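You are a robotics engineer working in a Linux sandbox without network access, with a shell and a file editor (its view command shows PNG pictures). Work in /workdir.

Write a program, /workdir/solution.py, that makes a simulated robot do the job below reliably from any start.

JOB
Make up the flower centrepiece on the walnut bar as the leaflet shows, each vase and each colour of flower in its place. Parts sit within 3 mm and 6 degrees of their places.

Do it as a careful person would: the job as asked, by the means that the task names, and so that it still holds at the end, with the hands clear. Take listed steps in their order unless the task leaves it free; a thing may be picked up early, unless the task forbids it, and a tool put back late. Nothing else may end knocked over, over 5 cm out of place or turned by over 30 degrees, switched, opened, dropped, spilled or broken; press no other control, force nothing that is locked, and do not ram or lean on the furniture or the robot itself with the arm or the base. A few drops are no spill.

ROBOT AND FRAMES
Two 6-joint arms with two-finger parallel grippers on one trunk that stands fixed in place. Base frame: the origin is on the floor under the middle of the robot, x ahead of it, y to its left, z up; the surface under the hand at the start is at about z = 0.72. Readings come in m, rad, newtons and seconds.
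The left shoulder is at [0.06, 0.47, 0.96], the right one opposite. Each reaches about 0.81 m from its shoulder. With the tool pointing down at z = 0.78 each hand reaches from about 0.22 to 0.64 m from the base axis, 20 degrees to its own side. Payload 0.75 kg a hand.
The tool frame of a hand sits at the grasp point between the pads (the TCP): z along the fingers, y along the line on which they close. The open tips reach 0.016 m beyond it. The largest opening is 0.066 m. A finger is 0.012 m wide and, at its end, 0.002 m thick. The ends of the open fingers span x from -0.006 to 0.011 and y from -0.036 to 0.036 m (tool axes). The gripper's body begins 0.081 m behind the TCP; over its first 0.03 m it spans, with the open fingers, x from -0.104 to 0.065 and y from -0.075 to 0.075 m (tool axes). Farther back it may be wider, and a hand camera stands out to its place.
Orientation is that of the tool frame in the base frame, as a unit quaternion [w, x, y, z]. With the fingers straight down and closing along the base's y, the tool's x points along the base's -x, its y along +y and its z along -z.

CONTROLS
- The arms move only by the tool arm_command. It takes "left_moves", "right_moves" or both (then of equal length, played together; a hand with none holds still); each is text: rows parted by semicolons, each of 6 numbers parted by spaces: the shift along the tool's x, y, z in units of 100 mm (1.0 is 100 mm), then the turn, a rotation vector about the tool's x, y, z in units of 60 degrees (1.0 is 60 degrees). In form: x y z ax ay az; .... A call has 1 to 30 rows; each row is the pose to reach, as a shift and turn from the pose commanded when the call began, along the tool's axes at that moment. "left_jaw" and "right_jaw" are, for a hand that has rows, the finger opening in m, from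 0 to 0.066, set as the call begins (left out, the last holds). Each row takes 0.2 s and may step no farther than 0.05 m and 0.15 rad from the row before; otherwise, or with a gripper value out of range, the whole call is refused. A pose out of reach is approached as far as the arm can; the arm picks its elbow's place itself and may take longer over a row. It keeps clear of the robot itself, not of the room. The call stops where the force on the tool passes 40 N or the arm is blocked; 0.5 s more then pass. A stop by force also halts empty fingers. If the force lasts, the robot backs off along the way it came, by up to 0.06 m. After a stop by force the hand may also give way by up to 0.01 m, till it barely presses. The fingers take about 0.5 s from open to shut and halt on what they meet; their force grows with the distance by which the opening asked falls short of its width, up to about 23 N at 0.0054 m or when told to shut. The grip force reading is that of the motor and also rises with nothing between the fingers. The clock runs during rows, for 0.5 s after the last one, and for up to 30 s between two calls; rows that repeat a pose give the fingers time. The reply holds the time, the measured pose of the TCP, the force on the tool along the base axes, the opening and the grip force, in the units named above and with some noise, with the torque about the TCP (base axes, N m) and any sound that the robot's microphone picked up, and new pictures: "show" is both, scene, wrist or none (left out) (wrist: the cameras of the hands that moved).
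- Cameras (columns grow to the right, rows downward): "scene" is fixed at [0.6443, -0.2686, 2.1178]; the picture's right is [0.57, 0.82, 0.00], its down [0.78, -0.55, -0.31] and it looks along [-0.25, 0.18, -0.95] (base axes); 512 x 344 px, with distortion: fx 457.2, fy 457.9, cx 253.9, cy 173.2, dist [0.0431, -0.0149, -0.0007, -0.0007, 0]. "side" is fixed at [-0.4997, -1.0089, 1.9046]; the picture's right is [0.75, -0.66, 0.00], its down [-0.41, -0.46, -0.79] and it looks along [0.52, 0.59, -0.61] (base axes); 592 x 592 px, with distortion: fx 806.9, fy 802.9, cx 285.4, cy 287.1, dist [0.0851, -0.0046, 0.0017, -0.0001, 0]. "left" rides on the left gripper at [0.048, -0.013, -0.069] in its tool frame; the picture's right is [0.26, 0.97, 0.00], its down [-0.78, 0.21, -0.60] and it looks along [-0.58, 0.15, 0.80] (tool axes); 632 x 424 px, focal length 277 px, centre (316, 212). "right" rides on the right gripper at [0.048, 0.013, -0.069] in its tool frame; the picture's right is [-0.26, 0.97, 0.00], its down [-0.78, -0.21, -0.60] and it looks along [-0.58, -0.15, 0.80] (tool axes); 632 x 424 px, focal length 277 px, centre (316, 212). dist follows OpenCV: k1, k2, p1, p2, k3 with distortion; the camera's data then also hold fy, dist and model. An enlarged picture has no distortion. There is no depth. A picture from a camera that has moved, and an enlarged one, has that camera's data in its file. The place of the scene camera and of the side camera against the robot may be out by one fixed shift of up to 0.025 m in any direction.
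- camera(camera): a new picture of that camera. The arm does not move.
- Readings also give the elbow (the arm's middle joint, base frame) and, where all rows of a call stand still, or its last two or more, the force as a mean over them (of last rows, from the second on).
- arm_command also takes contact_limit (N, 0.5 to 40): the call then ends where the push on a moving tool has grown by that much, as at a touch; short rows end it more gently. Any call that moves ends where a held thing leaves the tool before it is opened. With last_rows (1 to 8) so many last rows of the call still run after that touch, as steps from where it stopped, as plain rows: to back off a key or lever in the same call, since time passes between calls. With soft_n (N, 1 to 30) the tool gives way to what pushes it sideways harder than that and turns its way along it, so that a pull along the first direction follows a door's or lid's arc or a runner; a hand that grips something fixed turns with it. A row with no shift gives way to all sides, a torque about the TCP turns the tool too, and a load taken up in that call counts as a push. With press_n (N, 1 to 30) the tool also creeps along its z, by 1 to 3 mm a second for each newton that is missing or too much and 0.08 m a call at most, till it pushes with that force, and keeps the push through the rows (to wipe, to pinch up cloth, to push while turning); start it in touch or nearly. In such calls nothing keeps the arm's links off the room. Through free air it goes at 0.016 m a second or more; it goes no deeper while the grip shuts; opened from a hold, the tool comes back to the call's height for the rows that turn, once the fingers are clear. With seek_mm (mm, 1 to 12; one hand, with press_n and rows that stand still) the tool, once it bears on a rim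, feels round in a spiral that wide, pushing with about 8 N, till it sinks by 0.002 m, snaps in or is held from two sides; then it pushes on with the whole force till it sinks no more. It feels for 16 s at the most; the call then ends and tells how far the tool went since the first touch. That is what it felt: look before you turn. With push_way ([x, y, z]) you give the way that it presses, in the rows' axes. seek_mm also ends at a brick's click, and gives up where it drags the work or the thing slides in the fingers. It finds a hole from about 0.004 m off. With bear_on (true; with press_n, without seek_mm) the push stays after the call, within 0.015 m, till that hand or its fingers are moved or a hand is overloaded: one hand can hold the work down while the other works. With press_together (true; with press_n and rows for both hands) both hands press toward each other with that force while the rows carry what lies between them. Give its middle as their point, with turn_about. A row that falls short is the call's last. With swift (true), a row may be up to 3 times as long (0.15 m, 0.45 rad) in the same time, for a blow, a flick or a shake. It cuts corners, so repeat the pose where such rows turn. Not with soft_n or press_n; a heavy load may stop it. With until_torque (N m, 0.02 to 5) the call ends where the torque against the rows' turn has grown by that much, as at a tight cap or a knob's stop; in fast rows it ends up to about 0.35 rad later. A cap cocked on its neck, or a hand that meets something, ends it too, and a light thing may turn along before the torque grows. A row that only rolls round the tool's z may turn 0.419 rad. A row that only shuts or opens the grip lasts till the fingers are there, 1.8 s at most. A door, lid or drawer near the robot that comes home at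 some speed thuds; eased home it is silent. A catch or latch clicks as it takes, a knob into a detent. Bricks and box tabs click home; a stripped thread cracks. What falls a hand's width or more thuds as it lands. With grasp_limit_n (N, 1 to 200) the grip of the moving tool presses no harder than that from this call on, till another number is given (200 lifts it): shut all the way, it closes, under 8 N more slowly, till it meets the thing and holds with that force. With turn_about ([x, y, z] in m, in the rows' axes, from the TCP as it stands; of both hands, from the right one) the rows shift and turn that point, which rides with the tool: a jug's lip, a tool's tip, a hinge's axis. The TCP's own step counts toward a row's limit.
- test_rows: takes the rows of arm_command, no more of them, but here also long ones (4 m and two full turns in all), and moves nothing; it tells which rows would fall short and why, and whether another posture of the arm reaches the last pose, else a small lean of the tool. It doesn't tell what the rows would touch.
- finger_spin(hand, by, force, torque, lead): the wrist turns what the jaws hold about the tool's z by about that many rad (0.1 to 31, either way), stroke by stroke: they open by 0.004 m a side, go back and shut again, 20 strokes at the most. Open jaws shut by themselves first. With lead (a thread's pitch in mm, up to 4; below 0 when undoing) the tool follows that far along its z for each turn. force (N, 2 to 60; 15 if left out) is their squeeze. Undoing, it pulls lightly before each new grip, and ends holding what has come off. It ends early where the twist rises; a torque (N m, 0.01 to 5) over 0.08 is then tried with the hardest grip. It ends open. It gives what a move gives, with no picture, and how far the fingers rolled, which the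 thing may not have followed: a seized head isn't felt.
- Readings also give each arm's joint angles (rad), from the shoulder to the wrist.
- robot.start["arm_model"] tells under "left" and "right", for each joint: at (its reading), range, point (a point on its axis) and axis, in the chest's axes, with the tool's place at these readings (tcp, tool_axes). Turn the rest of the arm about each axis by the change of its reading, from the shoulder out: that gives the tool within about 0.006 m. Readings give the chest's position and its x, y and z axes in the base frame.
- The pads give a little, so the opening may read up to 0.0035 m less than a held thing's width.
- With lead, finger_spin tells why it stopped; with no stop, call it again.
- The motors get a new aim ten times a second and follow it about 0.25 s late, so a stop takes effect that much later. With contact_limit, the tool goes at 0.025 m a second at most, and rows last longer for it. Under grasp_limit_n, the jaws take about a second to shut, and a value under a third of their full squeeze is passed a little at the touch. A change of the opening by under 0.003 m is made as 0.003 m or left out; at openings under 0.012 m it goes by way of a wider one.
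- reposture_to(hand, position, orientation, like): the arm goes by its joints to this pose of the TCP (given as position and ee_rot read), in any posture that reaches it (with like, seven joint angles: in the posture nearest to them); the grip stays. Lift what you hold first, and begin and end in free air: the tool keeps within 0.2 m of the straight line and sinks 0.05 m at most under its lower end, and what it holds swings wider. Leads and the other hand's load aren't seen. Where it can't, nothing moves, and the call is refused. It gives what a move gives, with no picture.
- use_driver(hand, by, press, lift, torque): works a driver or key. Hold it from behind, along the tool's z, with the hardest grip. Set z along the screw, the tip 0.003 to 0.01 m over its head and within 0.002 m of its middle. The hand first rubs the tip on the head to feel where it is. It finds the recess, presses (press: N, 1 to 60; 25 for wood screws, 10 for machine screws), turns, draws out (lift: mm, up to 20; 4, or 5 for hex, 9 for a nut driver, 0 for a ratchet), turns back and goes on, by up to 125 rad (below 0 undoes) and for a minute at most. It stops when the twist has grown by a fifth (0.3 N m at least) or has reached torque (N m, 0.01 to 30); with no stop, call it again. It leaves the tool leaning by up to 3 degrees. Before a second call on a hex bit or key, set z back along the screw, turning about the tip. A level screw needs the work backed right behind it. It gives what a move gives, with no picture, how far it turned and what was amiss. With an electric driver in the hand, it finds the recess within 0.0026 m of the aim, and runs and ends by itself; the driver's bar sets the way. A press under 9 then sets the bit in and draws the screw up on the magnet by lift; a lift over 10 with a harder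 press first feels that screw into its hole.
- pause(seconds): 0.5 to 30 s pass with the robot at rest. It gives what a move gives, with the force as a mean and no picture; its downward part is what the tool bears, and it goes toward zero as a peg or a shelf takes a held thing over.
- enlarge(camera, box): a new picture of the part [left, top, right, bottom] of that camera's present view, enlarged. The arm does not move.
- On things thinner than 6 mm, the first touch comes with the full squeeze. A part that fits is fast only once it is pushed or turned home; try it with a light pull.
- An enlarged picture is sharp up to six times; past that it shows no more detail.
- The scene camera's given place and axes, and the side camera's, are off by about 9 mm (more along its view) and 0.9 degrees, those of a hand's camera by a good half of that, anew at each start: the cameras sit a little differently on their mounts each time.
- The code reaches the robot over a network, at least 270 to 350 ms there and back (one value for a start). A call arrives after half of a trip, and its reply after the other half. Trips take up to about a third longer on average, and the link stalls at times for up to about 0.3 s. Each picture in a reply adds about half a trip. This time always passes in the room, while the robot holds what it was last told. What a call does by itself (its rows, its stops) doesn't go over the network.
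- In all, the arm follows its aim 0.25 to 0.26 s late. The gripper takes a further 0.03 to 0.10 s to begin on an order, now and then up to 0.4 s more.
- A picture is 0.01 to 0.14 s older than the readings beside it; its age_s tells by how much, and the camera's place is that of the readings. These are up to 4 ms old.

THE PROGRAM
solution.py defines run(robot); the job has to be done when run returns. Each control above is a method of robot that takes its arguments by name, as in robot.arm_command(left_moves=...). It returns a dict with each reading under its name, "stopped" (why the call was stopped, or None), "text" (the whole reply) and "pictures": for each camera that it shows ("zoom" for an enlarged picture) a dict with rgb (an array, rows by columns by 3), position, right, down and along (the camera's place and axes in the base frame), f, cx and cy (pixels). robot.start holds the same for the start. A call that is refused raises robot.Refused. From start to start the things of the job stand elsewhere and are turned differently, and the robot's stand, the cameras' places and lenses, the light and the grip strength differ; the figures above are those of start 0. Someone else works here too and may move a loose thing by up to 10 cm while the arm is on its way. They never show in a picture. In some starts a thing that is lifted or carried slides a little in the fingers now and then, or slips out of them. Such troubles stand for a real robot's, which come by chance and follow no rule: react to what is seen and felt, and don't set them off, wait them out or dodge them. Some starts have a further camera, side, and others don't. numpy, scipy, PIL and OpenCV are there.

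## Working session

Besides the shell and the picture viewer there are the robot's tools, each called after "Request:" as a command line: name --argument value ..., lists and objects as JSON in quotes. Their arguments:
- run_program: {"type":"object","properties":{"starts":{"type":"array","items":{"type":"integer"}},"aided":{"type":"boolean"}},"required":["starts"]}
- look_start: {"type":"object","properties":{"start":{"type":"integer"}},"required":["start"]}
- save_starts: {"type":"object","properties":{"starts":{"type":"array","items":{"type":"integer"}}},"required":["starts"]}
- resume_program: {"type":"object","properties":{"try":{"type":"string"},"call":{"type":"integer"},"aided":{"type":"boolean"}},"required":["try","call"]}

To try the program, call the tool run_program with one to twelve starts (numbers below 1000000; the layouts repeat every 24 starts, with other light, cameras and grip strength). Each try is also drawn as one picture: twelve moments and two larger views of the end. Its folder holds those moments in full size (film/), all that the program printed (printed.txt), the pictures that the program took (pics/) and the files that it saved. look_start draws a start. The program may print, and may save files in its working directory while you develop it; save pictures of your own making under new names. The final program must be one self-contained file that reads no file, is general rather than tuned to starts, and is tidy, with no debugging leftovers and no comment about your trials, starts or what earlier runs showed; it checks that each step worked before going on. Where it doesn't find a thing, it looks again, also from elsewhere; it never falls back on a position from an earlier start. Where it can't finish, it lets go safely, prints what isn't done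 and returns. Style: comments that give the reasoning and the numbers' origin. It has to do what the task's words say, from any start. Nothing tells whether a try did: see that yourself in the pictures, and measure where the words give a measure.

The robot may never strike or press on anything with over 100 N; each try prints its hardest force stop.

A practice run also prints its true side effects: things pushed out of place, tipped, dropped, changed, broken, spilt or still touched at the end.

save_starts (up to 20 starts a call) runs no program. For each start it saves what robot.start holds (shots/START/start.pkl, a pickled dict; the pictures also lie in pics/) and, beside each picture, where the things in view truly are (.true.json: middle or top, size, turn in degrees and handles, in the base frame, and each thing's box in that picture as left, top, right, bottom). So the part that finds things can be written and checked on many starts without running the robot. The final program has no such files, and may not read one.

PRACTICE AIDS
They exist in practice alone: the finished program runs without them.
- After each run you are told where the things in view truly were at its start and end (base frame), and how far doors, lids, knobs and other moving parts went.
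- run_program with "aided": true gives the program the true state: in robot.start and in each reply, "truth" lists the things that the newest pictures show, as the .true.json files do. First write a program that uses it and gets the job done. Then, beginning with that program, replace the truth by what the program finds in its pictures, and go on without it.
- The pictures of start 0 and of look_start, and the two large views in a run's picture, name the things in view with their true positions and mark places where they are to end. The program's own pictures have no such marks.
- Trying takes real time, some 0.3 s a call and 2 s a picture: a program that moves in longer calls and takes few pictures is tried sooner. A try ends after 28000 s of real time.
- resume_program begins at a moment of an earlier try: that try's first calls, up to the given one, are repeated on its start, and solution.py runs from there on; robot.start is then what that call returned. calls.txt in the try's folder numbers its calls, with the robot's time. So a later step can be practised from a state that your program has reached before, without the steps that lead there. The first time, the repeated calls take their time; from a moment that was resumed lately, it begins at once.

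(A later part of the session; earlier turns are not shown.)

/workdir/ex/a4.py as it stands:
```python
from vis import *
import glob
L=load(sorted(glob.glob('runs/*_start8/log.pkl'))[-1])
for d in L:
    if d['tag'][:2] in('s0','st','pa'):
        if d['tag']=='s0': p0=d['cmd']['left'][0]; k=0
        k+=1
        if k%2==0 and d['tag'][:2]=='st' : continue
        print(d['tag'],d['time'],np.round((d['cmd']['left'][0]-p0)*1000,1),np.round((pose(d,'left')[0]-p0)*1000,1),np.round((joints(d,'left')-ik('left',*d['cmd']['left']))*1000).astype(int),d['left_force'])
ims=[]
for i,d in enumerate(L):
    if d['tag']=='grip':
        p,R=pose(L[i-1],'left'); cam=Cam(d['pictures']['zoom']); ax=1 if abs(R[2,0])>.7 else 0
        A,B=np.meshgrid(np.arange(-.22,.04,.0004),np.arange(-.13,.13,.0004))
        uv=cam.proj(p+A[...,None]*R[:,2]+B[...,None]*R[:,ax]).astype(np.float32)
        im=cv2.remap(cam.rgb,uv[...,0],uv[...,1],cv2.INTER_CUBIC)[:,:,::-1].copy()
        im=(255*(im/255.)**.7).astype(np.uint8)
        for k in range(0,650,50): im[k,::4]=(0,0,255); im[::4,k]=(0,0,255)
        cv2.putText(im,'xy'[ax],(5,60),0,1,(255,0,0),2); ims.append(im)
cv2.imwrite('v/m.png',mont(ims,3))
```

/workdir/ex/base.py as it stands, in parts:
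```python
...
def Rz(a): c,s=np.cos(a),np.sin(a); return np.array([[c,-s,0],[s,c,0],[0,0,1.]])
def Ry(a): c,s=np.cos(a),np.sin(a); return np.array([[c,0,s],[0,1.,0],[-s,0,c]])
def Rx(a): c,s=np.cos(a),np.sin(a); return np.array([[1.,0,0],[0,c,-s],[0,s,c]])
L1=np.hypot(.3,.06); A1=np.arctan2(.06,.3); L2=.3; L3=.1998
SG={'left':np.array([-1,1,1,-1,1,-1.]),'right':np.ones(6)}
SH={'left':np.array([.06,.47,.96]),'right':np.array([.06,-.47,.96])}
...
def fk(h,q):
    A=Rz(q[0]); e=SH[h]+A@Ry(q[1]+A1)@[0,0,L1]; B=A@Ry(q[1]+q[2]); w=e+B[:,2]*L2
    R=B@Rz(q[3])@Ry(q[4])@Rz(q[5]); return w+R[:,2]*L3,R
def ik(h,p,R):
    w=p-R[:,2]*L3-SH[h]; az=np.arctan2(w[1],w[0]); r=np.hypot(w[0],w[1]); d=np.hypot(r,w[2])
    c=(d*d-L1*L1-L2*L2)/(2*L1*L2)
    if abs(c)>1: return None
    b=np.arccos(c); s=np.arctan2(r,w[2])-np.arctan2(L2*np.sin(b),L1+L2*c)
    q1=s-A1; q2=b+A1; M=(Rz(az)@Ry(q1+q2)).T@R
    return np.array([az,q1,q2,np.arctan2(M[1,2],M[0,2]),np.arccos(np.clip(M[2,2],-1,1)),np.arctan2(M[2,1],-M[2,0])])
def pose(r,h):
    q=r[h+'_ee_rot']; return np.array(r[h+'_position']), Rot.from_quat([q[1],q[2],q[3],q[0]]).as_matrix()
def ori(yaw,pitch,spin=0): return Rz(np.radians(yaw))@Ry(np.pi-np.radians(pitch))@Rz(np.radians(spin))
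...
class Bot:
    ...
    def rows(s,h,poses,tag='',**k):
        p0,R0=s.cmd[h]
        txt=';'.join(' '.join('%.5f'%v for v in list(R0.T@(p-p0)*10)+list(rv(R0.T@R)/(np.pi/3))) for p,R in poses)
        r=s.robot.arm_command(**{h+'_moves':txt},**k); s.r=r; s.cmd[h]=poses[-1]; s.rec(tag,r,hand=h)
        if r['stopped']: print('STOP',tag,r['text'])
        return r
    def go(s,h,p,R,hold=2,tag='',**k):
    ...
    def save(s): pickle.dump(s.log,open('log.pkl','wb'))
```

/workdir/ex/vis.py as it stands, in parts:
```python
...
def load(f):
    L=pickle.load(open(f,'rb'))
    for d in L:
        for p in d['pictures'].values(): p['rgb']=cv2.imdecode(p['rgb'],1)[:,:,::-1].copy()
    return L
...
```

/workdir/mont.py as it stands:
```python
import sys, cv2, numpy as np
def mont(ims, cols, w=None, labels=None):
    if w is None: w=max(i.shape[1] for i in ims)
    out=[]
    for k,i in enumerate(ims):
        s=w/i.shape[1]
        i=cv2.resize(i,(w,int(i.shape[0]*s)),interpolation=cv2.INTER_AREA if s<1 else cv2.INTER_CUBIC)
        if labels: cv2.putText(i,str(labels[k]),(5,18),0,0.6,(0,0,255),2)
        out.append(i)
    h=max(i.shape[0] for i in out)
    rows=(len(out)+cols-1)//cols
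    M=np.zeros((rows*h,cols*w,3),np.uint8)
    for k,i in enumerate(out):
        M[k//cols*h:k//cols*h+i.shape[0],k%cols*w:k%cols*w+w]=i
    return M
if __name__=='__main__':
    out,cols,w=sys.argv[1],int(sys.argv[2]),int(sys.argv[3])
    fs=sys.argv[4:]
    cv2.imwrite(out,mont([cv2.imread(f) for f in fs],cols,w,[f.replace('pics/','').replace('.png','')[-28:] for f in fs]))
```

View /workdir/v/m.png

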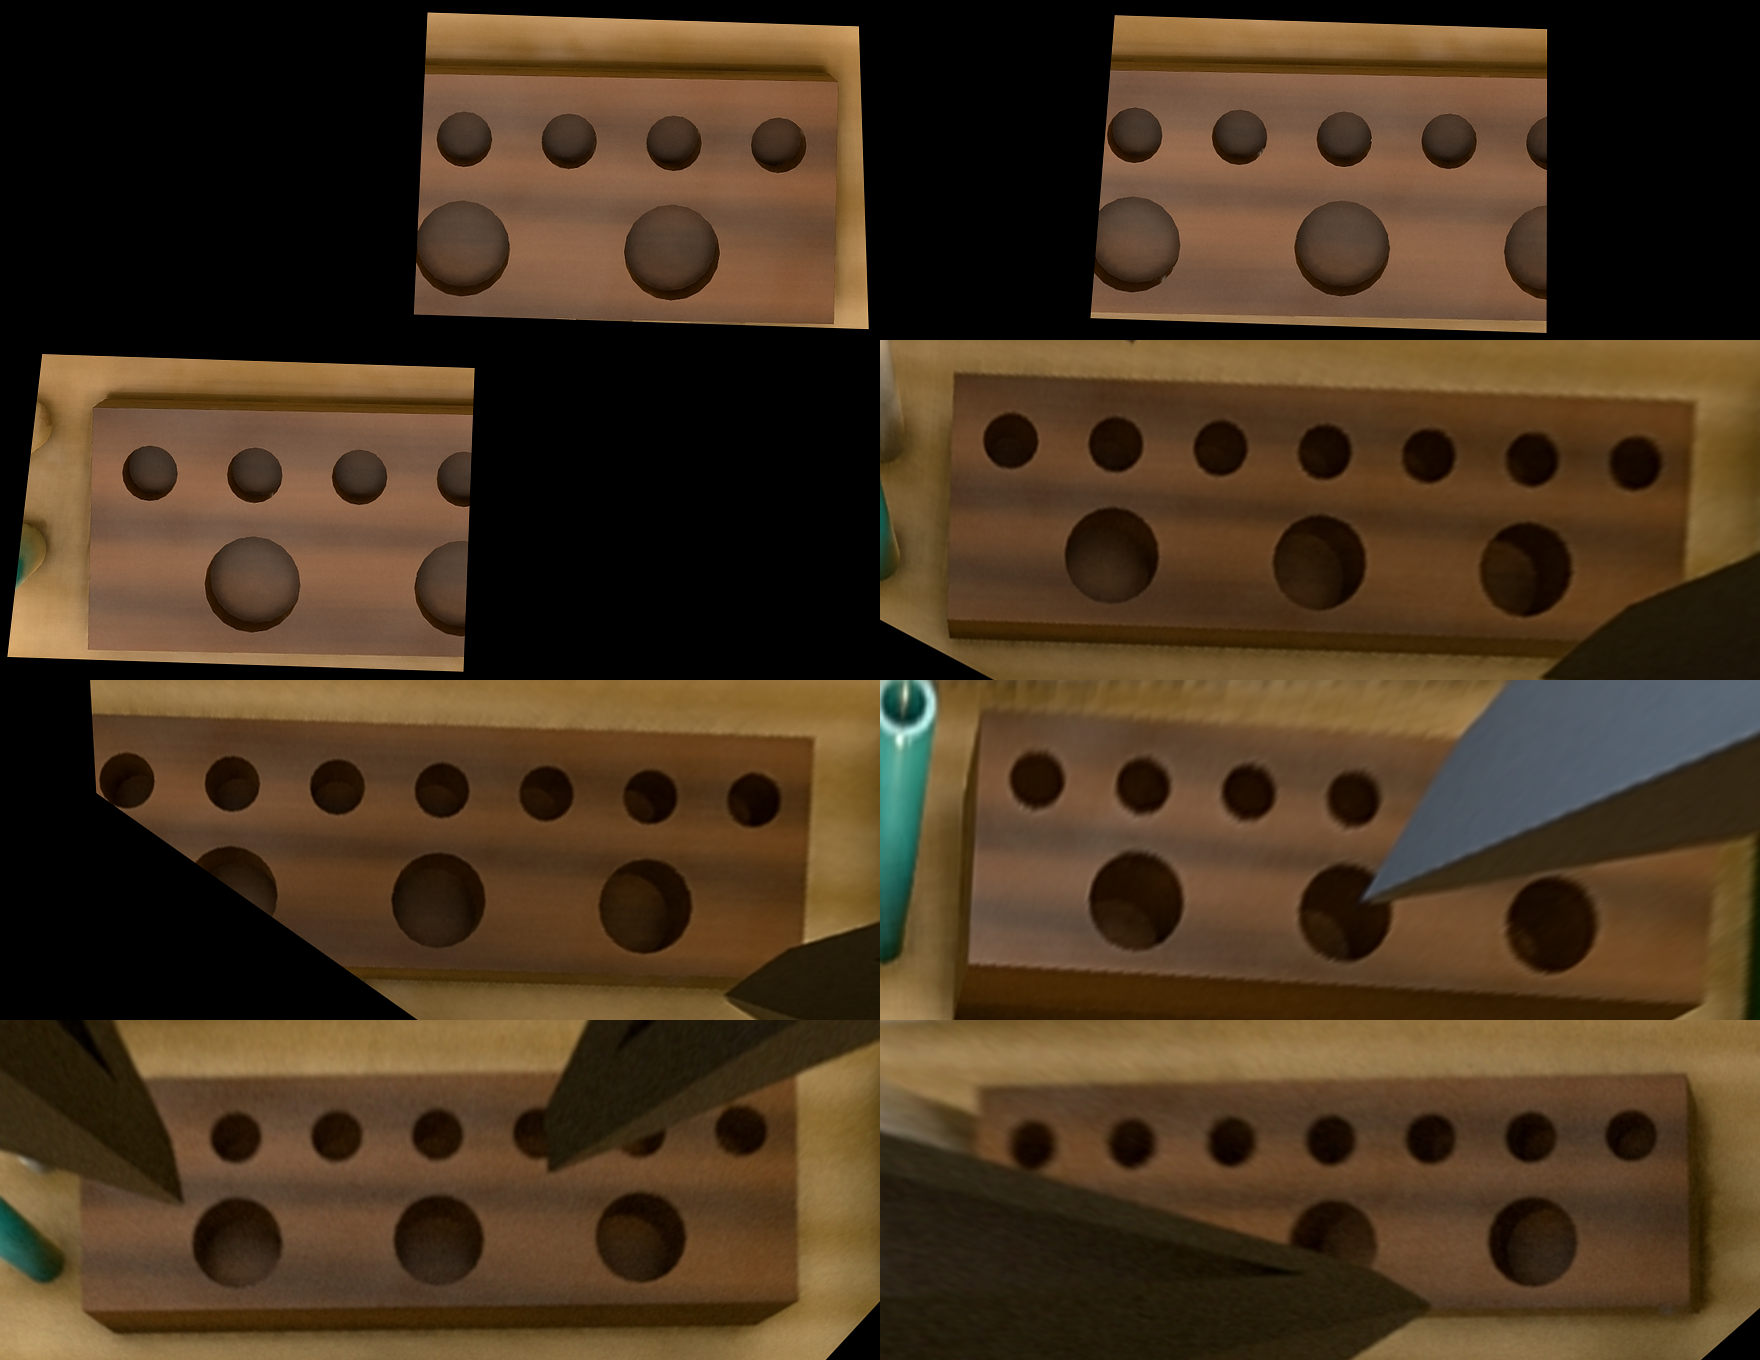

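```bash
cd /workdir; sed -i "s/if d\['tag'\]\[:2\] in('s0','st','pa'):/if d['tag'][:3] in('s0','ste','pau'):/" ex/a4.py; python3 ex/a4.py
```

```text
s0 43.5 [0. 0. 0.] [3.1 0.6 6.9] [  3  -4 -15  -1  15   2] [0.4, 0.0, 1.6]
step0 45.5 [ 2.  0. -0.] [2.5 0.4 3. ] [ 0 -3 -6  2 11 -4] [-0.9, 0.8, 0.1]
step0 47.6 [ 4.  0. -0.] [ 1.9  0.7 -0.3] [-2 -3  3  2  8 -7] [-2.8, 2.8, 0.1]
step0 49.7 [ 6.  0. -0.] [ 2.1 -0.4 -0.3] [-5 -5  3  0 10 -5] [-2.1, 3.4, 0.8]
step0 51.8 [ 8.  0. -0.] [ 3.2 -1.5 -0.2] [-6 -4  4 -2  9 -6] [-2.0, 2.3, -0.4]
step0 53.9 [ 6.  0. -0.] [ 3.6 -1.4  0.7] [-3  1 -9 -6 17  0] [0.6, 0.9, 0.4]
step0 56.0 [ 4.  0. -0.] [ 3.7 -1.  -0.8] [  0   7 -13  -5  12   7] [1.1, -1.5, 0.7]
step0 58.0 [ 2.  0. -0.] [ 3.4 -0.2 -2.5] [  2  12 -17  -5  14   7] [1.8, -0.7, -0.4]
step0 60.1 [ 0.  0. -0.] [ 2.4  1.2 -5.7] [  5  17 -17  -6  15   6] [2.1, -2.2, 0.5]
step0 62.2 [-2.  0. -0.] [ 0.8  2.9 -9.8] [  6  22 -16  -6  15   8] [2.6, -2.2, -1.4]
step0 64.3 [-4.  0. -0.] [ -1.2   2.1 -11.1] [  6  26 -19  -5  17   8] [3.3, -2.5, -0.3]
step0 66.5 [-6.  0. -0.] [ -3.7   2.5 -12.2] [  6  25 -15  -6  16   8] [2.8, -2.4, -0.9]
step0 68.6 [-8.  0. -0.] [ -5.3   2.  -13.1] [  5  29 -19  -6  17   7] [2.5, -2.9, -0.5]
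step0 70.7 [-6.  0. -0.] [ -6.2   2.3 -12.5] [ 2 22 -5 -3  9 -1] [1.2, -2.1, -0.9]
step0 72.7 [-4.  0. -0.] [ -6.8   2.2 -12.4] [ 0 15  2 -2 10 -3] [-1.4, 0.5, -0.5]
step0 74.8 [-2.  0. -0.] [-5.3  0.2 -8. ] [-3 10  0 -2 10 -5] [-1.8, 1.2, -0.7]
step0 76.9 [ 0.  0. -0.] [-4.5 -0.7 -5.6] [-6  5  2  1  9 -8] [-1.1, 1.1, 0.1]
step1 79.0 [ 0.  2. -0.] [-4.2 -0.7 -5.3] [-7 10 -7  1 14 -5] [-1.7, 0.0, -0.1]
step1 81.1 [ 0.  4. -0.] [-2.5  0.4 -5. ] [ -5  15 -16  -1  17  -6] [1.1, -1.7, -0.2]
step1 83.4 [ 0.  6. -0.] [-3.   1.9 -6.9] [ -8  20 -20   2  17 -10] [1.5, -3.0, -0.7]
step1 85.5 [ 0.  8. -0.] [ -2.9   4.9 -10.8] [ -6  23 -15  -2  14  -3] [1.2, -3.0, -0.3]
step1 87.6 [ 0.  6. -0.] [ -2.6   5.4 -10.7] [-3 18 -6 -3 10  3] [0.2, 0.0, -0.9]
step1 89.7 [ 0.  4. -0.] [ -2.8   6.  -10.7] [ 0 13  3 -5 10  6] [-0.7, 1.5, -0.8]
step1 91.7 [ 0.  2. -0.] [-1.4  5.  -7.7] [ 2  8  5 -4  9  5] [-1.5, 0.8, 0.1]
step1 93.8 [ 0.  0. -0.] [ 0.7  3.4 -3.1] [ 5  3  0 -4  9  4] [-1.2, 2.4, 0.1]
step1 95.9 [ 0. -2. -0.] [ 1.4  1.5 -0.2] [ 6 -2 -1 -5 11  5] [-2.2, 2.3, -0.5]
step1 98.0 [ 0. -4. -0.] [ 1.2  0.  -0.3] [ 6 -3  4 -5  8  7] [-1.7, 3.0, 0.7]
step1 100.0 [ 0. -6. -0.] [ 1.4 -2.3 -0.2] [ 6 -1  0 -7 10  8] [-2.4, 2.5, 0.2]
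step1 102.1 [ 0. -8. -0.] [ 0.9 -3.7 -0.6] [ 7 -4  5 -7  8  9] [-1.0, 2.7, 0.6]
step1 104.2 [ 0. -6. -0.] [ 0.9 -4.1 -0.4] [ 4  2 -7 -3 14  3] [0.3, 0.8, -0.8]
step1 106.3 [ 0. -4. -0.] [ 0.9 -4.5 -0.1] [ -1   7 -16   0  15  -3] [1.0, -0.4, 0.2]
step1 108.3 [ 0. -2. -0.] [-0.4 -3.7 -3.1] [ -3  12 -17  -1  14  -6] [1.1, -1.3, -1.0]
step1 110.4 [ 0.  0. -0.] [-1.8 -2.8 -6. ] [ -6  17 -17  -2  15  -3] [2.3, -1.8, 0.1]
step2 112.5 [0. 0. 2.] [-2.3 -1.9 -7.1] [ -4  19 -12  -1  11  -3] [0.7, -0.7, -0.8]
step2 114.5 [0. 0. 4.] [-2.4 -1.6 -7.2] [ -4  22 -10  -3   9  -3] [1.7, -2.0, -0.1]
step2 116.6 [0. 0. 6.] [-3.  -0.7 -7.3] [-4 24 -8 -3  9 -2] [0.2, -0.8, -0.9]
step2 118.7 [0. 0. 8.] [-3.1 -0.4 -7.1] [-4 25 -5 -2  8 -2] [1.0, -1.9, -1.2]
step2 120.7 [0. 0. 6.] [-2.9 -0.5 -6.5] [-4 22 -8 -3 15 -2] [-0.6, 0.1, -0.5]
step2 122.8 [0. 0. 4.] [-2.6 -0.6 -5.6] [ -4  18 -11  -3  18  -1] [0.3, -0.9, -0.5]
step2 124.9 [0. 0. 2.] [-1.8 -1.  -5.1] [ -4  15 -12  -3  18  -1] [1.3, -1.0, -0.2]
step2 127.0 [ 0.  0. -0.] [-1.4 -1.5 -4.2] [ -2  12 -14  -4  15  -1] [2.1, -1.4, -0.7]
step2 129.1 [ 0.  0. -2.] [-1.3 -1.5 -4.6] [ -2   9 -12  -2  14  -2] [1.9, -1.7, 0.0]
step2 131.2 [ 0.  0. -4.] [-1.1 -1.6 -4.4] [ -2   7 -14  -2  18  -2] [0.2, -0.6, 0.4]
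step2 133.2 [ 0.  0. -6.] [-0.5 -1.8 -4.4] [ -2   4 -14  -2  16  -2] [1.1, -0.8, 0.1]
step2 135.3 [ 0.  0. -8.] [-0.3 -2.  -4.5] [ -2   1 -16  -3  16  -2] [1.0, -0.5, 1.3]
step2 137.4 [ 0.  0. -6.] [-0.4 -1.8 -4.8] [ -2   4 -13  -2  12  -2] [-0.2, 0.5, 0.0]
step2 139.5 [ 0.  0. -4.] [-0.7 -1.5 -5.6] [ -2   7 -11  -2   9   0] [0.1, 0.2, 0.4]
step2 141.6 [ 0.  0. -2.] [-1.5 -0.7 -6.5] [-2  9 -9 -4 11  0] [-0.7, 0.1, -0.3]
step2 143.8 [ 0.  0. -0.] [-1.8 -0.3 -6.7] [-2 12 -7 -4  9 -1] [0.4, 0.0, -1.1]
pause 146.6 [ 0.  0. -0.] [-1.6 -0.4 -6.3] [-2 12 -7 -4 11 -1] [0.0, -0.5, -1.0]
pause 149.5 [ 0.  0. -0.] [-1.4 -0.2 -6.1] [-2 12 -8 -4 11 -1] [0.5, 0.7, -0.8]
pause 152.3 [ 0.  0. -0.] [-1.3 -0.3 -5.8] [-2 12 -8 -4 11 -1] [0.0, 0.3, 0.0]
s0 156.6 [0. 0. 0.] [-1.2 -3.1  5.4] [ -2  -8  -7 -11   5  12] [0.5, 0.5, 0.0]
step0 158.7 [2. 0. 0.] [-0.8 -2.3  3. ] [ -4  -7   2 -10   2   9] [-1.9, 0.9, -0.5]
step0 160.7 [4. 0. 0.] [-0.3 -1.6  0.9] [ -4  -5   7 -10   3   6] [-3.0, 1.4, -0.7]
step0 162.8 [6. 0. 0.] [ 1.2 -1.5  0.7] [-5 -7  8 -9  2  3] [-2.7, 1.4, -0.8]
step0 164.9 [8. 0. 0.] [ 3.7 -1.6  1.5] [-4 -7  6 -9  2  1] [-2.8, 1.6, -0.2]
step0 167.0 [6. 0. 0.] [ 4.3 -1.6  1.2] [-2  0 -4 -9  5  5] [-0.1, -0.1, 0.3]
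step0 169.1 [4. 0. 0.] [ 4.6 -1.8  1.2] [  1   5 -11 -10   6   8] [1.3, -1.2, -0.5]
step0 171.1 [2. 0. 0.] [ 2.5 -0.5 -2.2] [  3  10  -8 -10   4  11] [2.3, -1.6, 0.7]
step0 173.2 [0. 0. 0.] [ 1.8  0.1 -3.7] [  6  15 -11 -11   5  12] [2.2, -1.5, 0.1]
step0 175.3 [-2.  0.  0.] [-0.4  1.2 -6.3] [  9  18  -8 -11   3  13] [2.5, -1.3, -0.5]
step0 177.4 [-4.  0.  0.] [-2.6  0.5 -5.9] [  6  18  -9 -12   4  11] [2.2, -1.8, -0.2]
step0 179.4 [-6.  0.  0.] [-4.3  0.6 -6.2] [  7  20 -11 -12   3  12] [2.4, -2.1, 0.1]
step0 181.5 [-8.  0.  0.] [-7.1  0.4 -6.2] [  7  18  -5 -11   1  10] [1.9, -2.0, -0.5]
step0 183.6 [-6.  0.  0.] [-7.5  0.7 -6.1] [  4  11   2 -10  -1   7] [0.3, -0.4, -1.1]
step0 185.7 [-4.  0.  0.] [-7.9  0.9 -6. ] [  1   6  10 -10   1   4] [-0.4, 0.6, -0.4]
step0 187.8 [-2.  0.  0.] [-5.8 -0.7 -2.5] [-1  1  5 -9  3  1] [-0.9, 1.3, -1.1]
step0 189.9 [0. 0. 0.] [-5.  -1.1 -1.1] [-4 -4 10 -9  0  0] [-1.6, 0.4, -0.5]
step1 192.0 [0. 2. 0.] [-3.7 -0.4 -0.6] [-6  0  3 -8  4  1] [-1.7, 0.7, 0.7]
step1 194.1 [0. 4. 0.] [-2.   1.6 -0.5] [-2  3 -3 -9  4  2] [0.3, -0.3, 0.2]
step1 196.2 [0. 6. 0.] [-1.1  2.8 -0.6] [-5  7 -8 -9  4  2] [1.0, -0.4, 0.6]
step1 198.2 [0. 8. 0.] [-1.3  4.4 -1.8] [-5 10 -9 -8  5  1] [2.0, -1.7, -0.2]
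step1 200.3 [0. 6. 0.] [-1.4  4.6 -1.8] [-1  7 -3 -9  3  5] [0.0, -0.6, -0.5]
step1 202.4 [0. 4. 0.] [-1.2  4.9 -1.9] [ 3  3  2 -9  2  9] [-0.5, 0.8, -0.2]
step1 204.5 [0. 2. 0.] [-1.3  4.8 -1.6] [  6   0   7 -10   2  13] [-0.9, 1.0, -0.7]
step1 206.5 [0. 0. 0.] [-1.9  2.6 -0.2] [  6  -4   7 -11   2  10] [-2.6, 1.7, -0.6]
step1 208.6 [ 0. -2.  0.] [-1.8  1.   0.6] [  9  -7   9 -11   2  13] [-1.2, 1.6, -1.1]
step1 210.8 [ 0. -4.  0.] [-1.6 -0.7  0.4] [  8  -8  11 -12   1  13] [-1.7, 0.4, 0.1]
step1 212.9 [ 0. -6.  0.] [-2.3 -3.8  0.3] [  5  -6  10 -11   1  10] [-1.8, 1.4, -0.3]
step1 214.9 [ 0. -8.  0.] [-0.8 -5.1  0.8] [  9  -4   5 -12   2  13] [-1.8, 2.1, -0.5]
step1 217.0 [ 0. -6.  0.] [-1.  -5.8  0.7] [  3  -1  -1 -11   5   7] [-1.0, 0.3, 0.6]
step1 219.1 [ 0. -4.  0.] [-0.8 -5.9  0.6] [ -1   3  -7 -10   5   3] [-0.4, -0.8, -0.1]
step1 221.2 [ 0. -2.  0.] [-0.7 -5.9  0.4] [ -4   7 -10  -9   5   1] [0.5, -0.7, 1.1]
step1 223.3 [0. 0. 0.] [-0.9 -3.8 -1. ] [ -4  10 -11  -9   5   2] [1.7, -1.0, 0.2]
step2 225.4 [0. 0. 2.] [-1.3 -3.3 -1.5] [-4 10 -5 -9 -1  2] [1.4, -1.6, -0.9]
step2 227.4 [0. 0. 4.] [-2.3 -2.4 -1.6] [-4 13  0 -9 -1  2] [0.9, 0.6, -0.4]
step2 229.5 [0. 0. 6.] [-3.5 -1.3 -1.5] [-2 15  4 -9  1  2] [0.7, 0.2, -1.2]
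step2 231.6 [0. 0. 8.] [-3.8 -0.9 -1.1] [-2 15  5 -9  0  2] [-0.3, -0.5, -1.5]
step2 233.6 [0. 0. 6.] [-3.4 -0.9 -0.5] [-2 13  2 -9  5  2] [1.1, -0.4, -0.2]
step2 235.7 [0. 0. 4.] [-2.6 -1.5 -0.1] [-2 11 -2 -9  7  2] [1.4, 0.4, 0.4]
step2 237.8 [0. 0. 2.] [-1.7 -2.1  0.2] [-2  8 -5 -9  6  2] [0.5, -0.6, -0.9]
step2 239.9 [0. 0. 0.] [-0.8 -2.4  0.1] [-2  5 -9 -9  5  3] [1.2, -1.2, 0.1]
step2 241.9 [ 0.  0. -2.] [-0.8 -2.6 -1.2] [-2  3 -7 -9  4  3] [1.7, -0.8, 0.7]
step2 244.0 [ 0.  0. -4.] [-0.6 -2.5 -2.4] [-2  0 -6 -9  2  3] [-1.0, -0.6, 0.9]
step2 246.1 [ 0.  0. -6.] [-0.4 -2.6 -2.7] [-1 -1 -9 -9  5  3] [1.3, -0.2, 0.5]
step2 248.2 [ 0.  0. -8.] [-0.2 -2.4 -3.8] [-1 -3 -6 -9  2  4] [0.0, -1.3, 1.2]
step2 250.2 [ 0.  0. -6.] [-0.4 -2.2 -4.2] [-1 -1 -2 -9 -2  3] [-0.1, -0.1, -0.2]
step2 252.3 [ 0.  0. -4.] [-1.6 -1.4 -4.4] [-1  1  1 -9 -1  3] [-0.4, -0.3, 0.0]
step2 254.4 [ 0.  0. -2.] [-2.5 -0.8 -4.9] [-1  4  5 -9 -1  3] [-0.8, -0.2, -0.6]
step2 256.4 [0. 0. 0.] [-3.2 -0.1 -4.4] [-1  6  7 -9  0  3] [-1.1, 0.2, -0.8]
pause 259.3 [0. 0. 0.] [-2.8 -0.3 -3.9] [-1  6  5 -9  0  3] [-1.5, 0.5, 0.9]
pause 262.1 [0. 0. 0.] [-2.6 -0.4 -3.7] [-1  5  5 -9  0  3] [-0.5, -0.1, 0.1]
pause 265.0 [0. 0. 0.] [-2.4 -0.5 -3.3] [-1  5  3 -9  0  3] [-0.5, 1.4, -0.8]
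```

View /workdir/v/m.png

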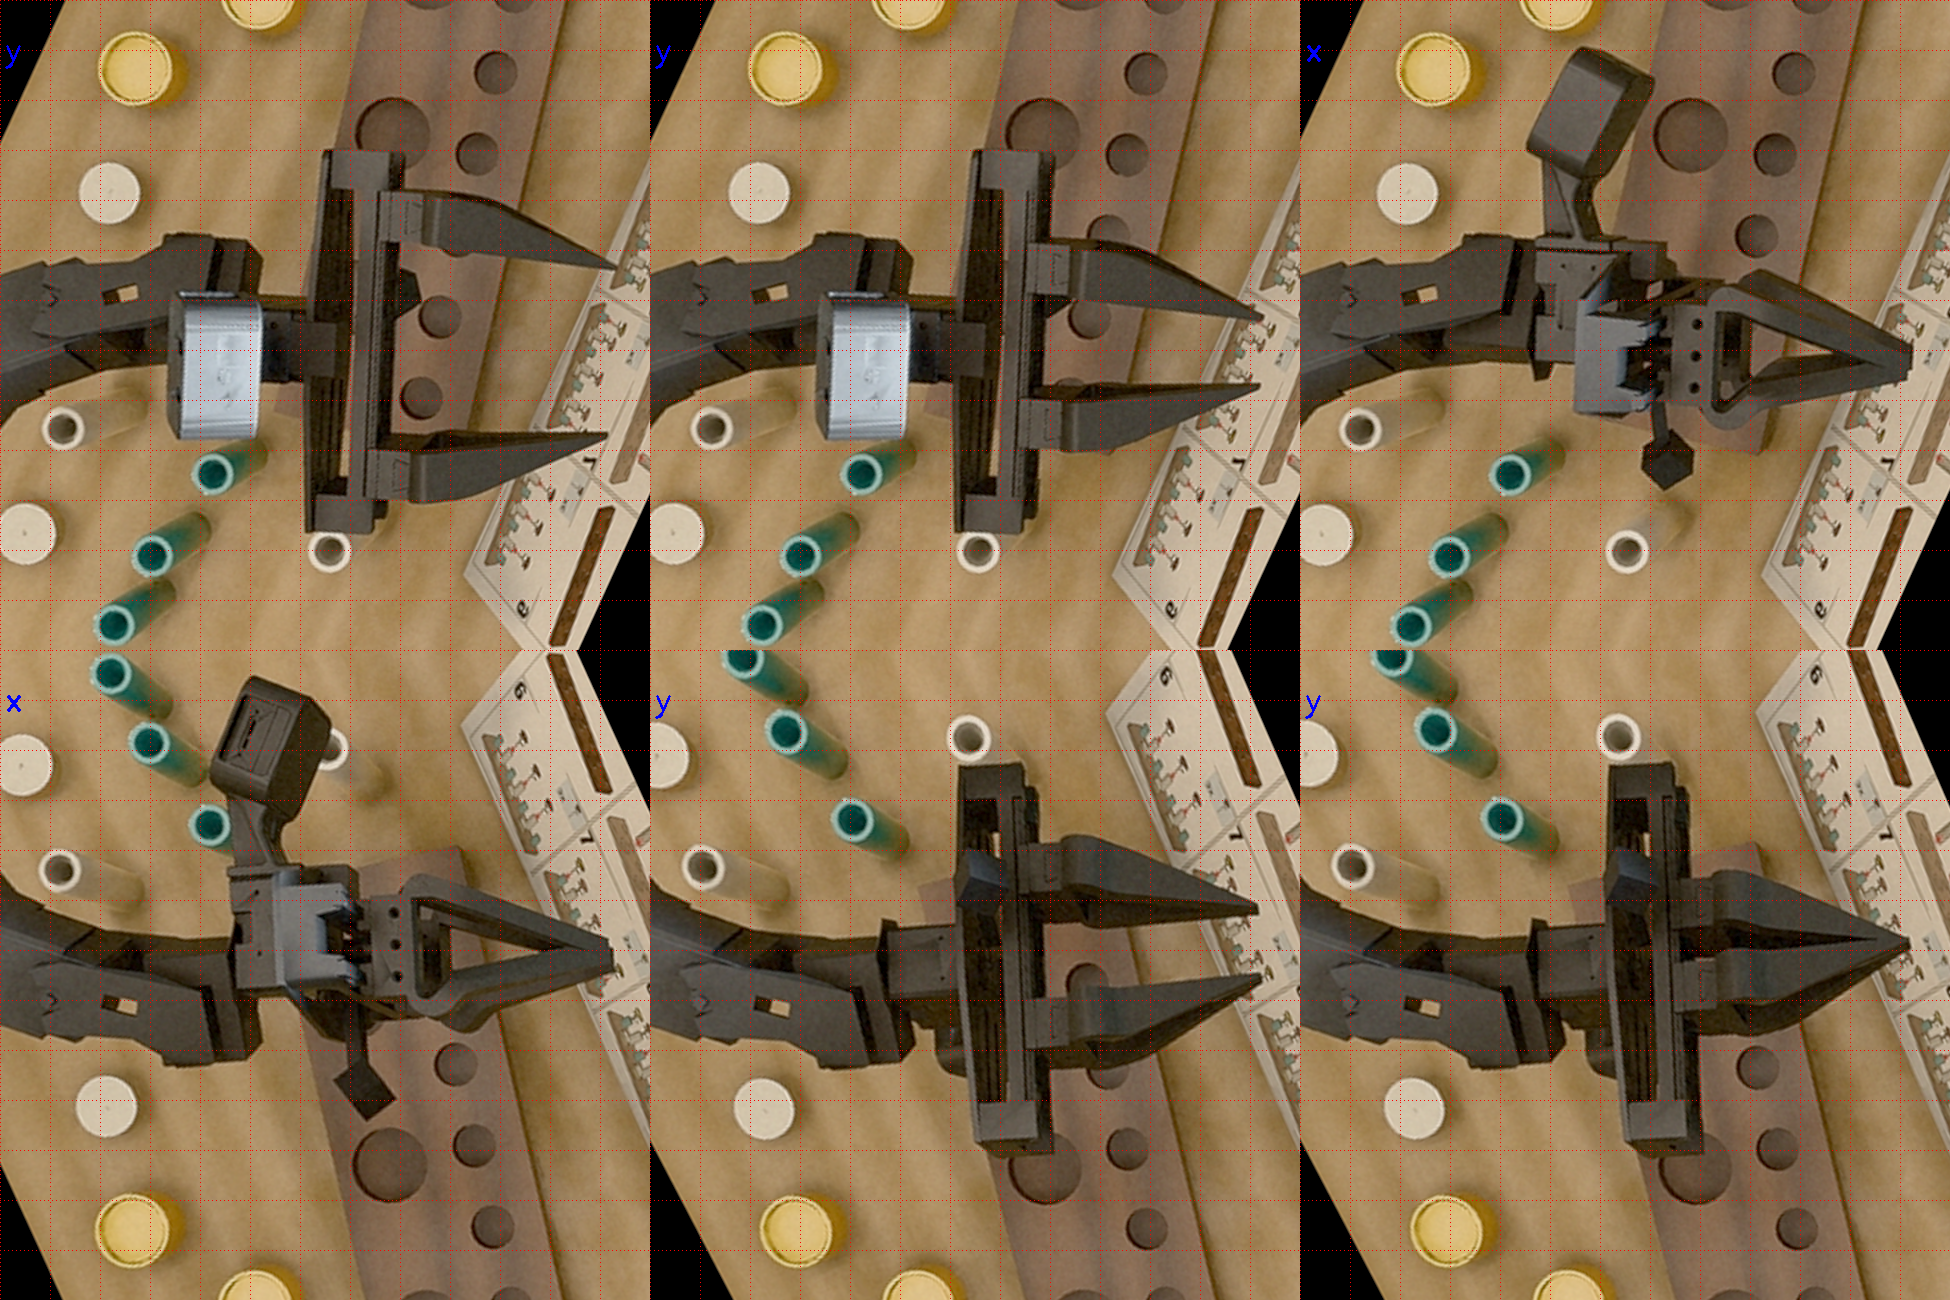

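```bash
cd /workdir
sed -i 's/L1=np.hypot(.3,.06); A1=np.arctan2(.06,.3); L2=.3; L3=.1998/L1=np.hypot(.3,.05955); A1=np.arctan2(.05955,.3); L2=.3; L3=.19974/' ex/base.py
cat > ex/e3.py <<'E'
def run(robot):
    b=Bot(robot); t0=time.time(); rng=np.random.default_rng(2)
    park={'left':([.25,.47,1.08],ori(0,10)),'right':([.25,-.47,1.08],ori(0,10))}
    for h in SH: b.go(h,*park[h])
    for h,sg in (('left',1),('right',-1)):
        n=0
        while n<10:
            az=-sg*rng.uniform(.5,1); rad=rng.uniform(.3,.76); p=SH[h]+[rad*np.cos(az),rad*np.sin(az),rng.uniform(-.02,.0)]
            q=ik(h,p,ori(np.degrees(az)+rng.uniform(-50,50),rng.uniform(0,60)))
            if q is None or q[2]<.65 or q[4]<.35 or abs(q[3])>2.4 or abs(q[5])>2.6 or q[2]>2.7 or p[0]>.52: continue
            n+=1; b.go(h,*fk(h,q),tag='at')
            s=rng.choice([-1,1],6); s[2]=-s[1]
            for sgn in (1,-1):
                b.rows(h,[fk(h,q+sgn*s*a) for a in (.015,.03,.035,.04)],tag='edge')
                b.rows(h,[fk(h,q+sgn*s*a) for a in (.045,)],tag='edge2')
            if n==3:
                for k in range(1,25): b.rows(h,[fk(h,q-s*(.045+.0005*k))],tag='fine')
        b.go(h,*park[h])
    b.save()
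E
cat ex/base.py ex/e3.py > solution.py
```

```text
(no output)
```

Request:
run_program --starts '[1,7,22,9]'

```text
start 1: the program crashed; ended at 14 s after 6 calls; force stops 0; side effects: none; picture: runs/008_start1/film.png
truly, at the start (base frame, m): walnut bar middle [0.604, -0.077, 0.735], turned -95.0 degrees; short bud vase middle [0.705, 0.286, 0.757], turned -113.0 degrees; chrysanthemum middle [0.527, -0.386, 0.795], turned -99.0 degrees; tall bud vase middle [0.625, 0.332, 0.772], turned -66.0 degrees; chrysanthemum middle [0.574, -0.452, 0.795], turned -99.0 degrees; short bud vase middle [0.507, 0.335, 0.757], turned -85.0 degrees; chrysanthemum middle [0.471, -0.377, 0.795], turned -99.0 degrees; tall bud vase middle [0.605, 0.205, 0.772], turned -82.0 degrees; chrysanthemum middle [0.462, -0.434, 0.795], turned -99.0 degrees; short bud vase middle [0.557, 0.262, 0.757], turned -70.0 degrees; chrysanthemum middle [0.63, -0.461, 0.795], turned -99.0 degrees; tall bud vase middle [0.756, 0.194, 0.772], turned -118.0 degrees; chrysanthemum middle [0.64, -0.404, 0.795], turned -99.0 degrees; short bud vase middle [0.651, 0.148, 0.757], turned -101.0 degrees; chrysanthemum middle [0.518, -0.443, 0.795], turned -99.0 degrees; candle cup middle [0.48, -0.007, 0.737], turned -72.0 degrees
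truly, at the end (base frame, m): walnut bar middle [0.604, -0.077, 0.735], turned -95.0 degrees; short bud vase middle [0.705, 0.286, 0.757], turned -113.0 degrees; chrysanthemum middle [0.527, -0.386, 0.795], turned -99.0 degrees; tall bud vase middle [0.625, 0.332, 0.772], turned -66.0 degrees; chrysanthemum middle [0.574, -0.452, 0.795], turned -99.0 degrees; short bud vase middle [0.507, 0.335, 0.757], turned -85.0 degrees; chrysanthemum middle [0.471, -0.377, 0.795], turned -99.0 degrees; tall bud vase middle [0.605, 0.205, 0.772], turned -82.0 degrees; chrysanthemum middle [0.462, -0.434, 0.795], turned -99.0 degrees; short bud vase middle [0.557, 0.262, 0.757], turned -70.0 degrees; chrysanthemum middle [0.63, -0.461, 0.795], turned -99.0 degrees; tall bud vase middle [0.756, 0.194, 0.772], turned -118.0 degrees; chrysanthemum middle [0.64, -0.404, 0.795], turned -99.0 degrees; short bud vase middle [0.651, 0.148, 0.757], turned -101.0 degrees; chrysanthemum middle [0.518, -0.443, 0.795], turned -99.0 degrees; candle cup middle [0.48, -0.007, 0.737], turned -72.0 degrees
Traceback (most recent call last):
  File "solution.py", line 67, in run
    b.rows(h,[fk(h,q+sgn*s*a) for a in (.015,.03,.035,.04)],tag='edge')
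    ~~~~~~^^^^^^^^^^^^^^^^^^^^^^^^^^^^^^^^^^^^^^^^^^^^^^^^^^^^^^^^^^^^^
  File "solution.py", line 35, in rows
    r=s.robot.arm_command(**{h+'_moves':txt},**k); s.r=r; s.cmd[h]=poses[-1]; s.rec(tag,r,hand=h)
Refused: row 1 steps farther than a row can; nothing moved

start 7: the program crashed; ended at 15 s after 6 calls; force stops 0; side effects: none; picture: runs/008_start7/film.png
truly, at the start (base frame, m): walnut bar middle [0.585, -0.029, 0.735], turned -101.0 degrees; short bud vase middle [0.668, 0.313, 0.757], turned -114.0 degrees; chrysanthemum middle [0.507, -0.327, 0.795], turned -119.0 degrees; tall bud vase middle [0.747, 0.308, 0.772], turned -116.0 degrees; chrysanthemum middle [0.529, -0.405, 0.795], turned -119.0 degrees; short bud vase middle [0.553, 0.38, 0.757], turned -107.0 degrees; chrysanthemum middle [0.457, -0.299, 0.795], turned -119.0 degrees; tall bud vase middle [0.53, 0.272, 0.772], turned -88.0 degrees; chrysanthemum middle [0.429, -0.35, 0.795], turned -119.0 degrees; short bud vase middle [0.634, 0.244, 0.757], turned -94.0 degrees; chrysanthemum middle [0.579, -0.432, 0.795], turned -119.0 degrees; tall bud vase middle [0.632, 0.197, 0.772], turned -113.0 degrees; chrysanthemum middle [0.607, -0.381, 0.795], turned -119.0 degrees; short bud vase middle [0.5, 0.205, 0.757], turned -84.0 degrees; chrysanthemum middle [0.479, -0.378, 0.795], turned -119.0 degrees; candle cup middle [0.426, 0.015, 0.737], turned -84.0 degrees
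truly, at the end (base frame, m): walnut bar middle [0.585, -0.029, 0.735], turned -101.0 degrees; short bud vase middle [0.668, 0.313, 0.757], turned -114.0 degrees; chrysanthemum middle [0.507, -0.327, 0.795], turned -119.0 degrees; tall bud vase middle [0.747, 0.308, 0.772], turned -116.0 degrees; chrysanthemum middle [0.529, -0.405, 0.795], turned -119.0 degrees; short bud vase middle [0.553, 0.38, 0.757], turned -107.0 degrees; chrysanthemum middle [0.457, -0.299, 0.795], turned -119.0 degrees; tall bud vase middle [0.53, 0.272, 0.772], turned -88.0 degrees; chrysanthemum middle [0.429, -0.35, 0.795], turned -119.0 degrees; short bud vase middle [0.634, 0.244, 0.757], turned -94.0 degrees; chrysanthemum middle [0.579, -0.432, 0.795], turned -119.0 degrees; tall bud vase middle [0.632, 0.197, 0.772], turned -113.0 degrees; chrysanthemum middle [0.607, -0.381, 0.795], turned -119.0 degrees; short bud vase middle [0.5, 0.205, 0.757], turned -84.0 degrees; chrysanthemum middle [0.479, -0.378, 0.795], turned -119.0 degrees; candle cup middle [0.426, 0.015, 0.737], turned -84.0 degrees
Traceback (most recent call last):
  File "solution.py", line 67, in run
    b.rows(h,[fk(h,q+sgn*s*a) for a in (.015,.03,.035,.04)],tag='edge')
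    ~~~~~~^^^^^^^^^^^^^^^^^^^^^^^^^^^^^^^^^^^^^^^^^^^^^^^^^^^^^^^^^^^^^
  File "solution.py", line 35, in rows
    r=s.robot.arm_command(**{h+'_moves':txt},**k); s.r=r; s.cmd[h]=poses[-1]; s.rec(tag,r,hand=h)
Refused: row 1 steps farther than a row can; nothing moved

start 22: the program crashed; ended at 15 s after 6 calls; force stops 0; side effects: none; picture: runs/008_start22/film.png
truly, at the start (base frame, m): walnut bar middle [0.635, -0.1, 0.735], turned -101.0 degrees; short bud vase middle [0.517, 0.203, 0.757], turned -127.0 degrees; chrysanthemum middle [0.555, -0.41, 0.795], turned -66.0 degrees; tall bud vase middle [0.74, 0.279, 0.772], turned -78.0 degrees; chrysanthemum middle [0.631, -0.44, 0.795], turned -66.0 degrees; short bud vase middle [0.517, 0.289, 0.757], turned -71.0 degrees; chrysanthemum middle [0.503, -0.434, 0.795], turned -66.0 degrees; tall bud vase middle [0.573, 0.214, 0.772], turned -72.0 degrees; chrysanthemum middle [0.526, -0.487, 0.795], turned -66.0 degrees; short bud vase middle [0.66, 0.271, 0.757], turned -70.0 degrees; chrysanthemum middle [0.683, -0.417, 0.795], turned -66.0 degrees; tall bud vase middle [0.644, 0.135, 0.772], turned -85.0 degrees; chrysanthemum middle [0.659, -0.364, 0.795], turned -66.0 degrees; short bud vase middle [0.699, 0.159, 0.757], turned -98.0 degrees; chrysanthemum middle [0.579, -0.463, 0.795], turned -66.0 degrees; candle cup middle [0.425, -0.033, 0.737], turned -60.0 degrees
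truly, at the end (base frame, m): walnut bar middle [0.635, -0.1, 0.735], turned -101.0 degrees; short bud vase middle [0.517, 0.203, 0.757], turned -127.0 degrees; chrysanthemum middle [0.555, -0.41, 0.795], turned -66.0 degrees; tall bud vase middle [0.74, 0.279, 0.772], turned -78.0 degrees; chrysanthemum middle [0.631, -0.44, 0.795], turned -66.0 degrees; short bud vase middle [0.517, 0.289, 0.757], turned -71.0 degrees; chrysanthemum middle [0.503, -0.434, 0.795], turned -66.0 degrees; tall bud vase middle [0.573, 0.214, 0.772], turned -72.0 degrees; chrysanthemum middle [0.526, -0.487, 0.795], turned -66.0 degrees; short bud vase middle [0.66, 0.271, 0.757], turned -70.0 degrees; chrysanthemum middle [0.683, -0.417, 0.795], turned -66.0 degrees; tall bud vase middle [0.644, 0.135, 0.772], turned -85.0 degrees; chrysanthemum middle [0.659, -0.364, 0.795], turned -66.0 degrees; short bud vase middle [0.699, 0.159, 0.757], turned -98.0 degrees; chrysanthemum middle [0.579, -0.463, 0.795], turned -66.0 degrees; candle cup middle [0.425, -0.033, 0.737], turned -60.0 degrees
Traceback (most recent call last):
  File "solution.py", line 67, in run
    b.rows(h,[fk(h,q+sgn*s*a) for a in (.015,.03,.035,.04)],tag='edge')
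    ~~~~~~^^^^^^^^^^^^^^^^^^^^^^^^^^^^^^^^^^^^^^^^^^^^^^^^^^^^^^^^^^^^^
  File "solution.py", line 35, in rows
    r=s.robot.arm_command(**{h+'_moves':txt},**k); s.r=r; s.cmd[h]=poses[-1]; s.rec(tag,r,hand=h)
Refused: row 1 steps farther than a row can; nothing moved

start 9: the program crashed; ended at 16 s after 6 calls; force stops 0; side effects: none; picture: runs/008_start9/film.png
truly, at the start (base frame, m): walnut bar middle [0.55, 0.026, 0.735], turned -88.0 degrees; short bud vase middle [0.505, 0.413, 0.757], turned -77.0 degrees; chrysanthemum middle [0.536, -0.291, 0.795], turned -86.0 degrees; tall bud vase middle [0.556, 0.435, 0.772], turned -118.0 degrees; chrysanthemum middle [0.597, -0.345, 0.795], turned -86.0 degrees; short bud vase middle [0.413, 0.326, 0.757], turned -92.0 degrees; chrysanthemum middle [0.479, -0.295, 0.795], turned -86.0 degrees; tall bud vase middle [0.443, 0.24, 0.772], turned -67.0 degrees; chrysanthemum middle [0.483, -0.353, 0.795], turned -86.0 degrees; short bud vase middle [0.563, 0.316, 0.757], turned -97.0 degrees; chrysanthemum middle [0.654, -0.342, 0.795], turned -86.0 degrees; tall bud vase middle [0.612, 0.252, 0.772], turned -106.0 degrees; chrysanthemum middle [0.65, -0.284, 0.795], turned -86.0 degrees; short bud vase middle [0.548, 0.258, 0.757], turned -61.0 degrees; chrysanthemum middle [0.54, -0.349, 0.795], turned -86.0 degrees; candle cup middle [0.415, 0.075, 0.737], turned -92.0 degrees
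truly, at the end (base frame, m): walnut bar middle [0.55, 0.026, 0.735], turned -88.0 degrees; short bud vase middle [0.505, 0.413, 0.757], turned -77.0 degrees; chrysanthemum middle [0.536, -0.291, 0.795], turned -86.0 degrees; tall bud vase middle [0.556, 0.435, 0.772], turned -118.0 degrees; chrysanthemum middle [0.597, -0.345, 0.795], turned -86.0 degrees; short bud vase middle [0.413, 0.326, 0.757], turned -92.0 degrees; chrysanthemum middle [0.479, -0.295, 0.795], turned -86.0 degrees; tall bud vase middle [0.443, 0.24, 0.772], turned -67.0 degrees; chrysanthemum middle [0.483, -0.353, 0.795], turned -86.0 degrees; short bud vase middle [0.563, 0.316, 0.757], turned -97.0 degrees; chrysanthemum middle [0.654, -0.342, 0.795], turned -86.0 degrees; tall bud vase middle [0.612, 0.252, 0.772], turned -106.0 degrees; chrysanthemum middle [0.65, -0.284, 0.795], turned -86.0 degrees; short bud vase middle [0.548, 0.258, 0.757], turned -61.0 degrees; chrysanthemum middle [0.54, -0.349, 0.795], turned -86.0 degrees; candle cup middle [0.415, 0.075, 0.737], turned -92.0 degrees
Traceback (most recent call last):
  File "solution.py", line 67, in run
    b.rows(h,[fk(h,q+sgn*s*a) for a in (.015,.03,.035,.04)],tag='edge')
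    ~~~~~~^^^^^^^^^^^^^^^^^^^^^^^^^^^^^^^^^^^^^^^^^^^^^^^^^^^^^^^^^^^^^
  File "solution.py", line 35, in rows
    r=s.robot.arm_command(**{h+'_moves':txt},**k); s.r=r; s.cmd[h]=poses[-1]; s.rec(tag,r,hand=h)
Refused: row 1 steps farther than a row can; nothing moved
```

```bash
cd /workdir; cat > ex/a5.py <<'E'
from vis import *
import glob
def torques(h,q):
    A=Rz(q[0]); e=A@Ry(q[1]+A1)@[0,0,L1]; B=A@Ry(q[1]+q[2]); w=e+B[:,2]*L2; C=B@Rz(q[3]); D=C@Ry(q[4]); R=D@Rz(q[5]); m=w+R@[-.01,0,.09]
    g=np.array([0,0,-9.81]); ax=[A[:,2],A[:,1],A[:,1],B[:,2],C[:,1],D[:,2]]; pt=[0*e,0*e,e,w,w,w]
    M=[(e*.7,.8,1),(e+(w-e)*.5,.7,2),(m,.8,5)]
    return np.array([sum(np.cross(c-pt[j],g*ms)@ax[j] for c,ms,top in M if j<=top) for j in range(6)])
for f in sorted(glob.glob('runs/008*/log.pkl')):
    L=pickle.load(open(f,'rb'))
    for h in SH:
        X=[]
        for a,d in zip(L,L[1:]):
            if d['tag'][:4]=='edge' and d['hand']==h:
                c=ik(h,*d['cmd'][h]); c0=ik(h,*a['cmd'][h]); q=ik(h,*pose(d,h)); X.append((np.sign(c-c0),(q-c)*1000,torques(h,q),np.full(6,d['tag']=='edge2')))
        X=np.array(X); s=f[5:17]+h[0]
        for j in range(6):
            sg,e,t,_=X[:,:,j].T; A=np.stack([-sg,-sg*abs(t),t,1+0*t],1)[:,[0,3] if j in(0,5) else [0,1,2,3]]; w=np.linalg.lstsq(A,e,rcond=None)[0]
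            s+=' | '+' '.join('%.1f'%v for v in w)+' (%.1f)'%(e-A@w).std()
        print(s)
        if 'start1/' in f:
            F=[d for d in L if d['tag']=='fine' and d['hand']==h]; q=np.array([ik(h,*pose(d,h)) for d in F]); print(np.round((q-q[0]).T*1000,1)); print(X[0,2],X[8,2])
E
python3 ex/a5.py
```

```text
(no output)
```

```bash
cd /workdir; sed -i 's/for a in (.015,.03,.035,.04)\]/for a in (-.02*(sgn<0),0,.015,.03,.035,.04)]/' ex/e3.py; cat ex/base.py ex/e3.py > solution.py; sed -i 's/runs\/008/runs\/009/' ex/a5.py
```

```text
(no output)
```

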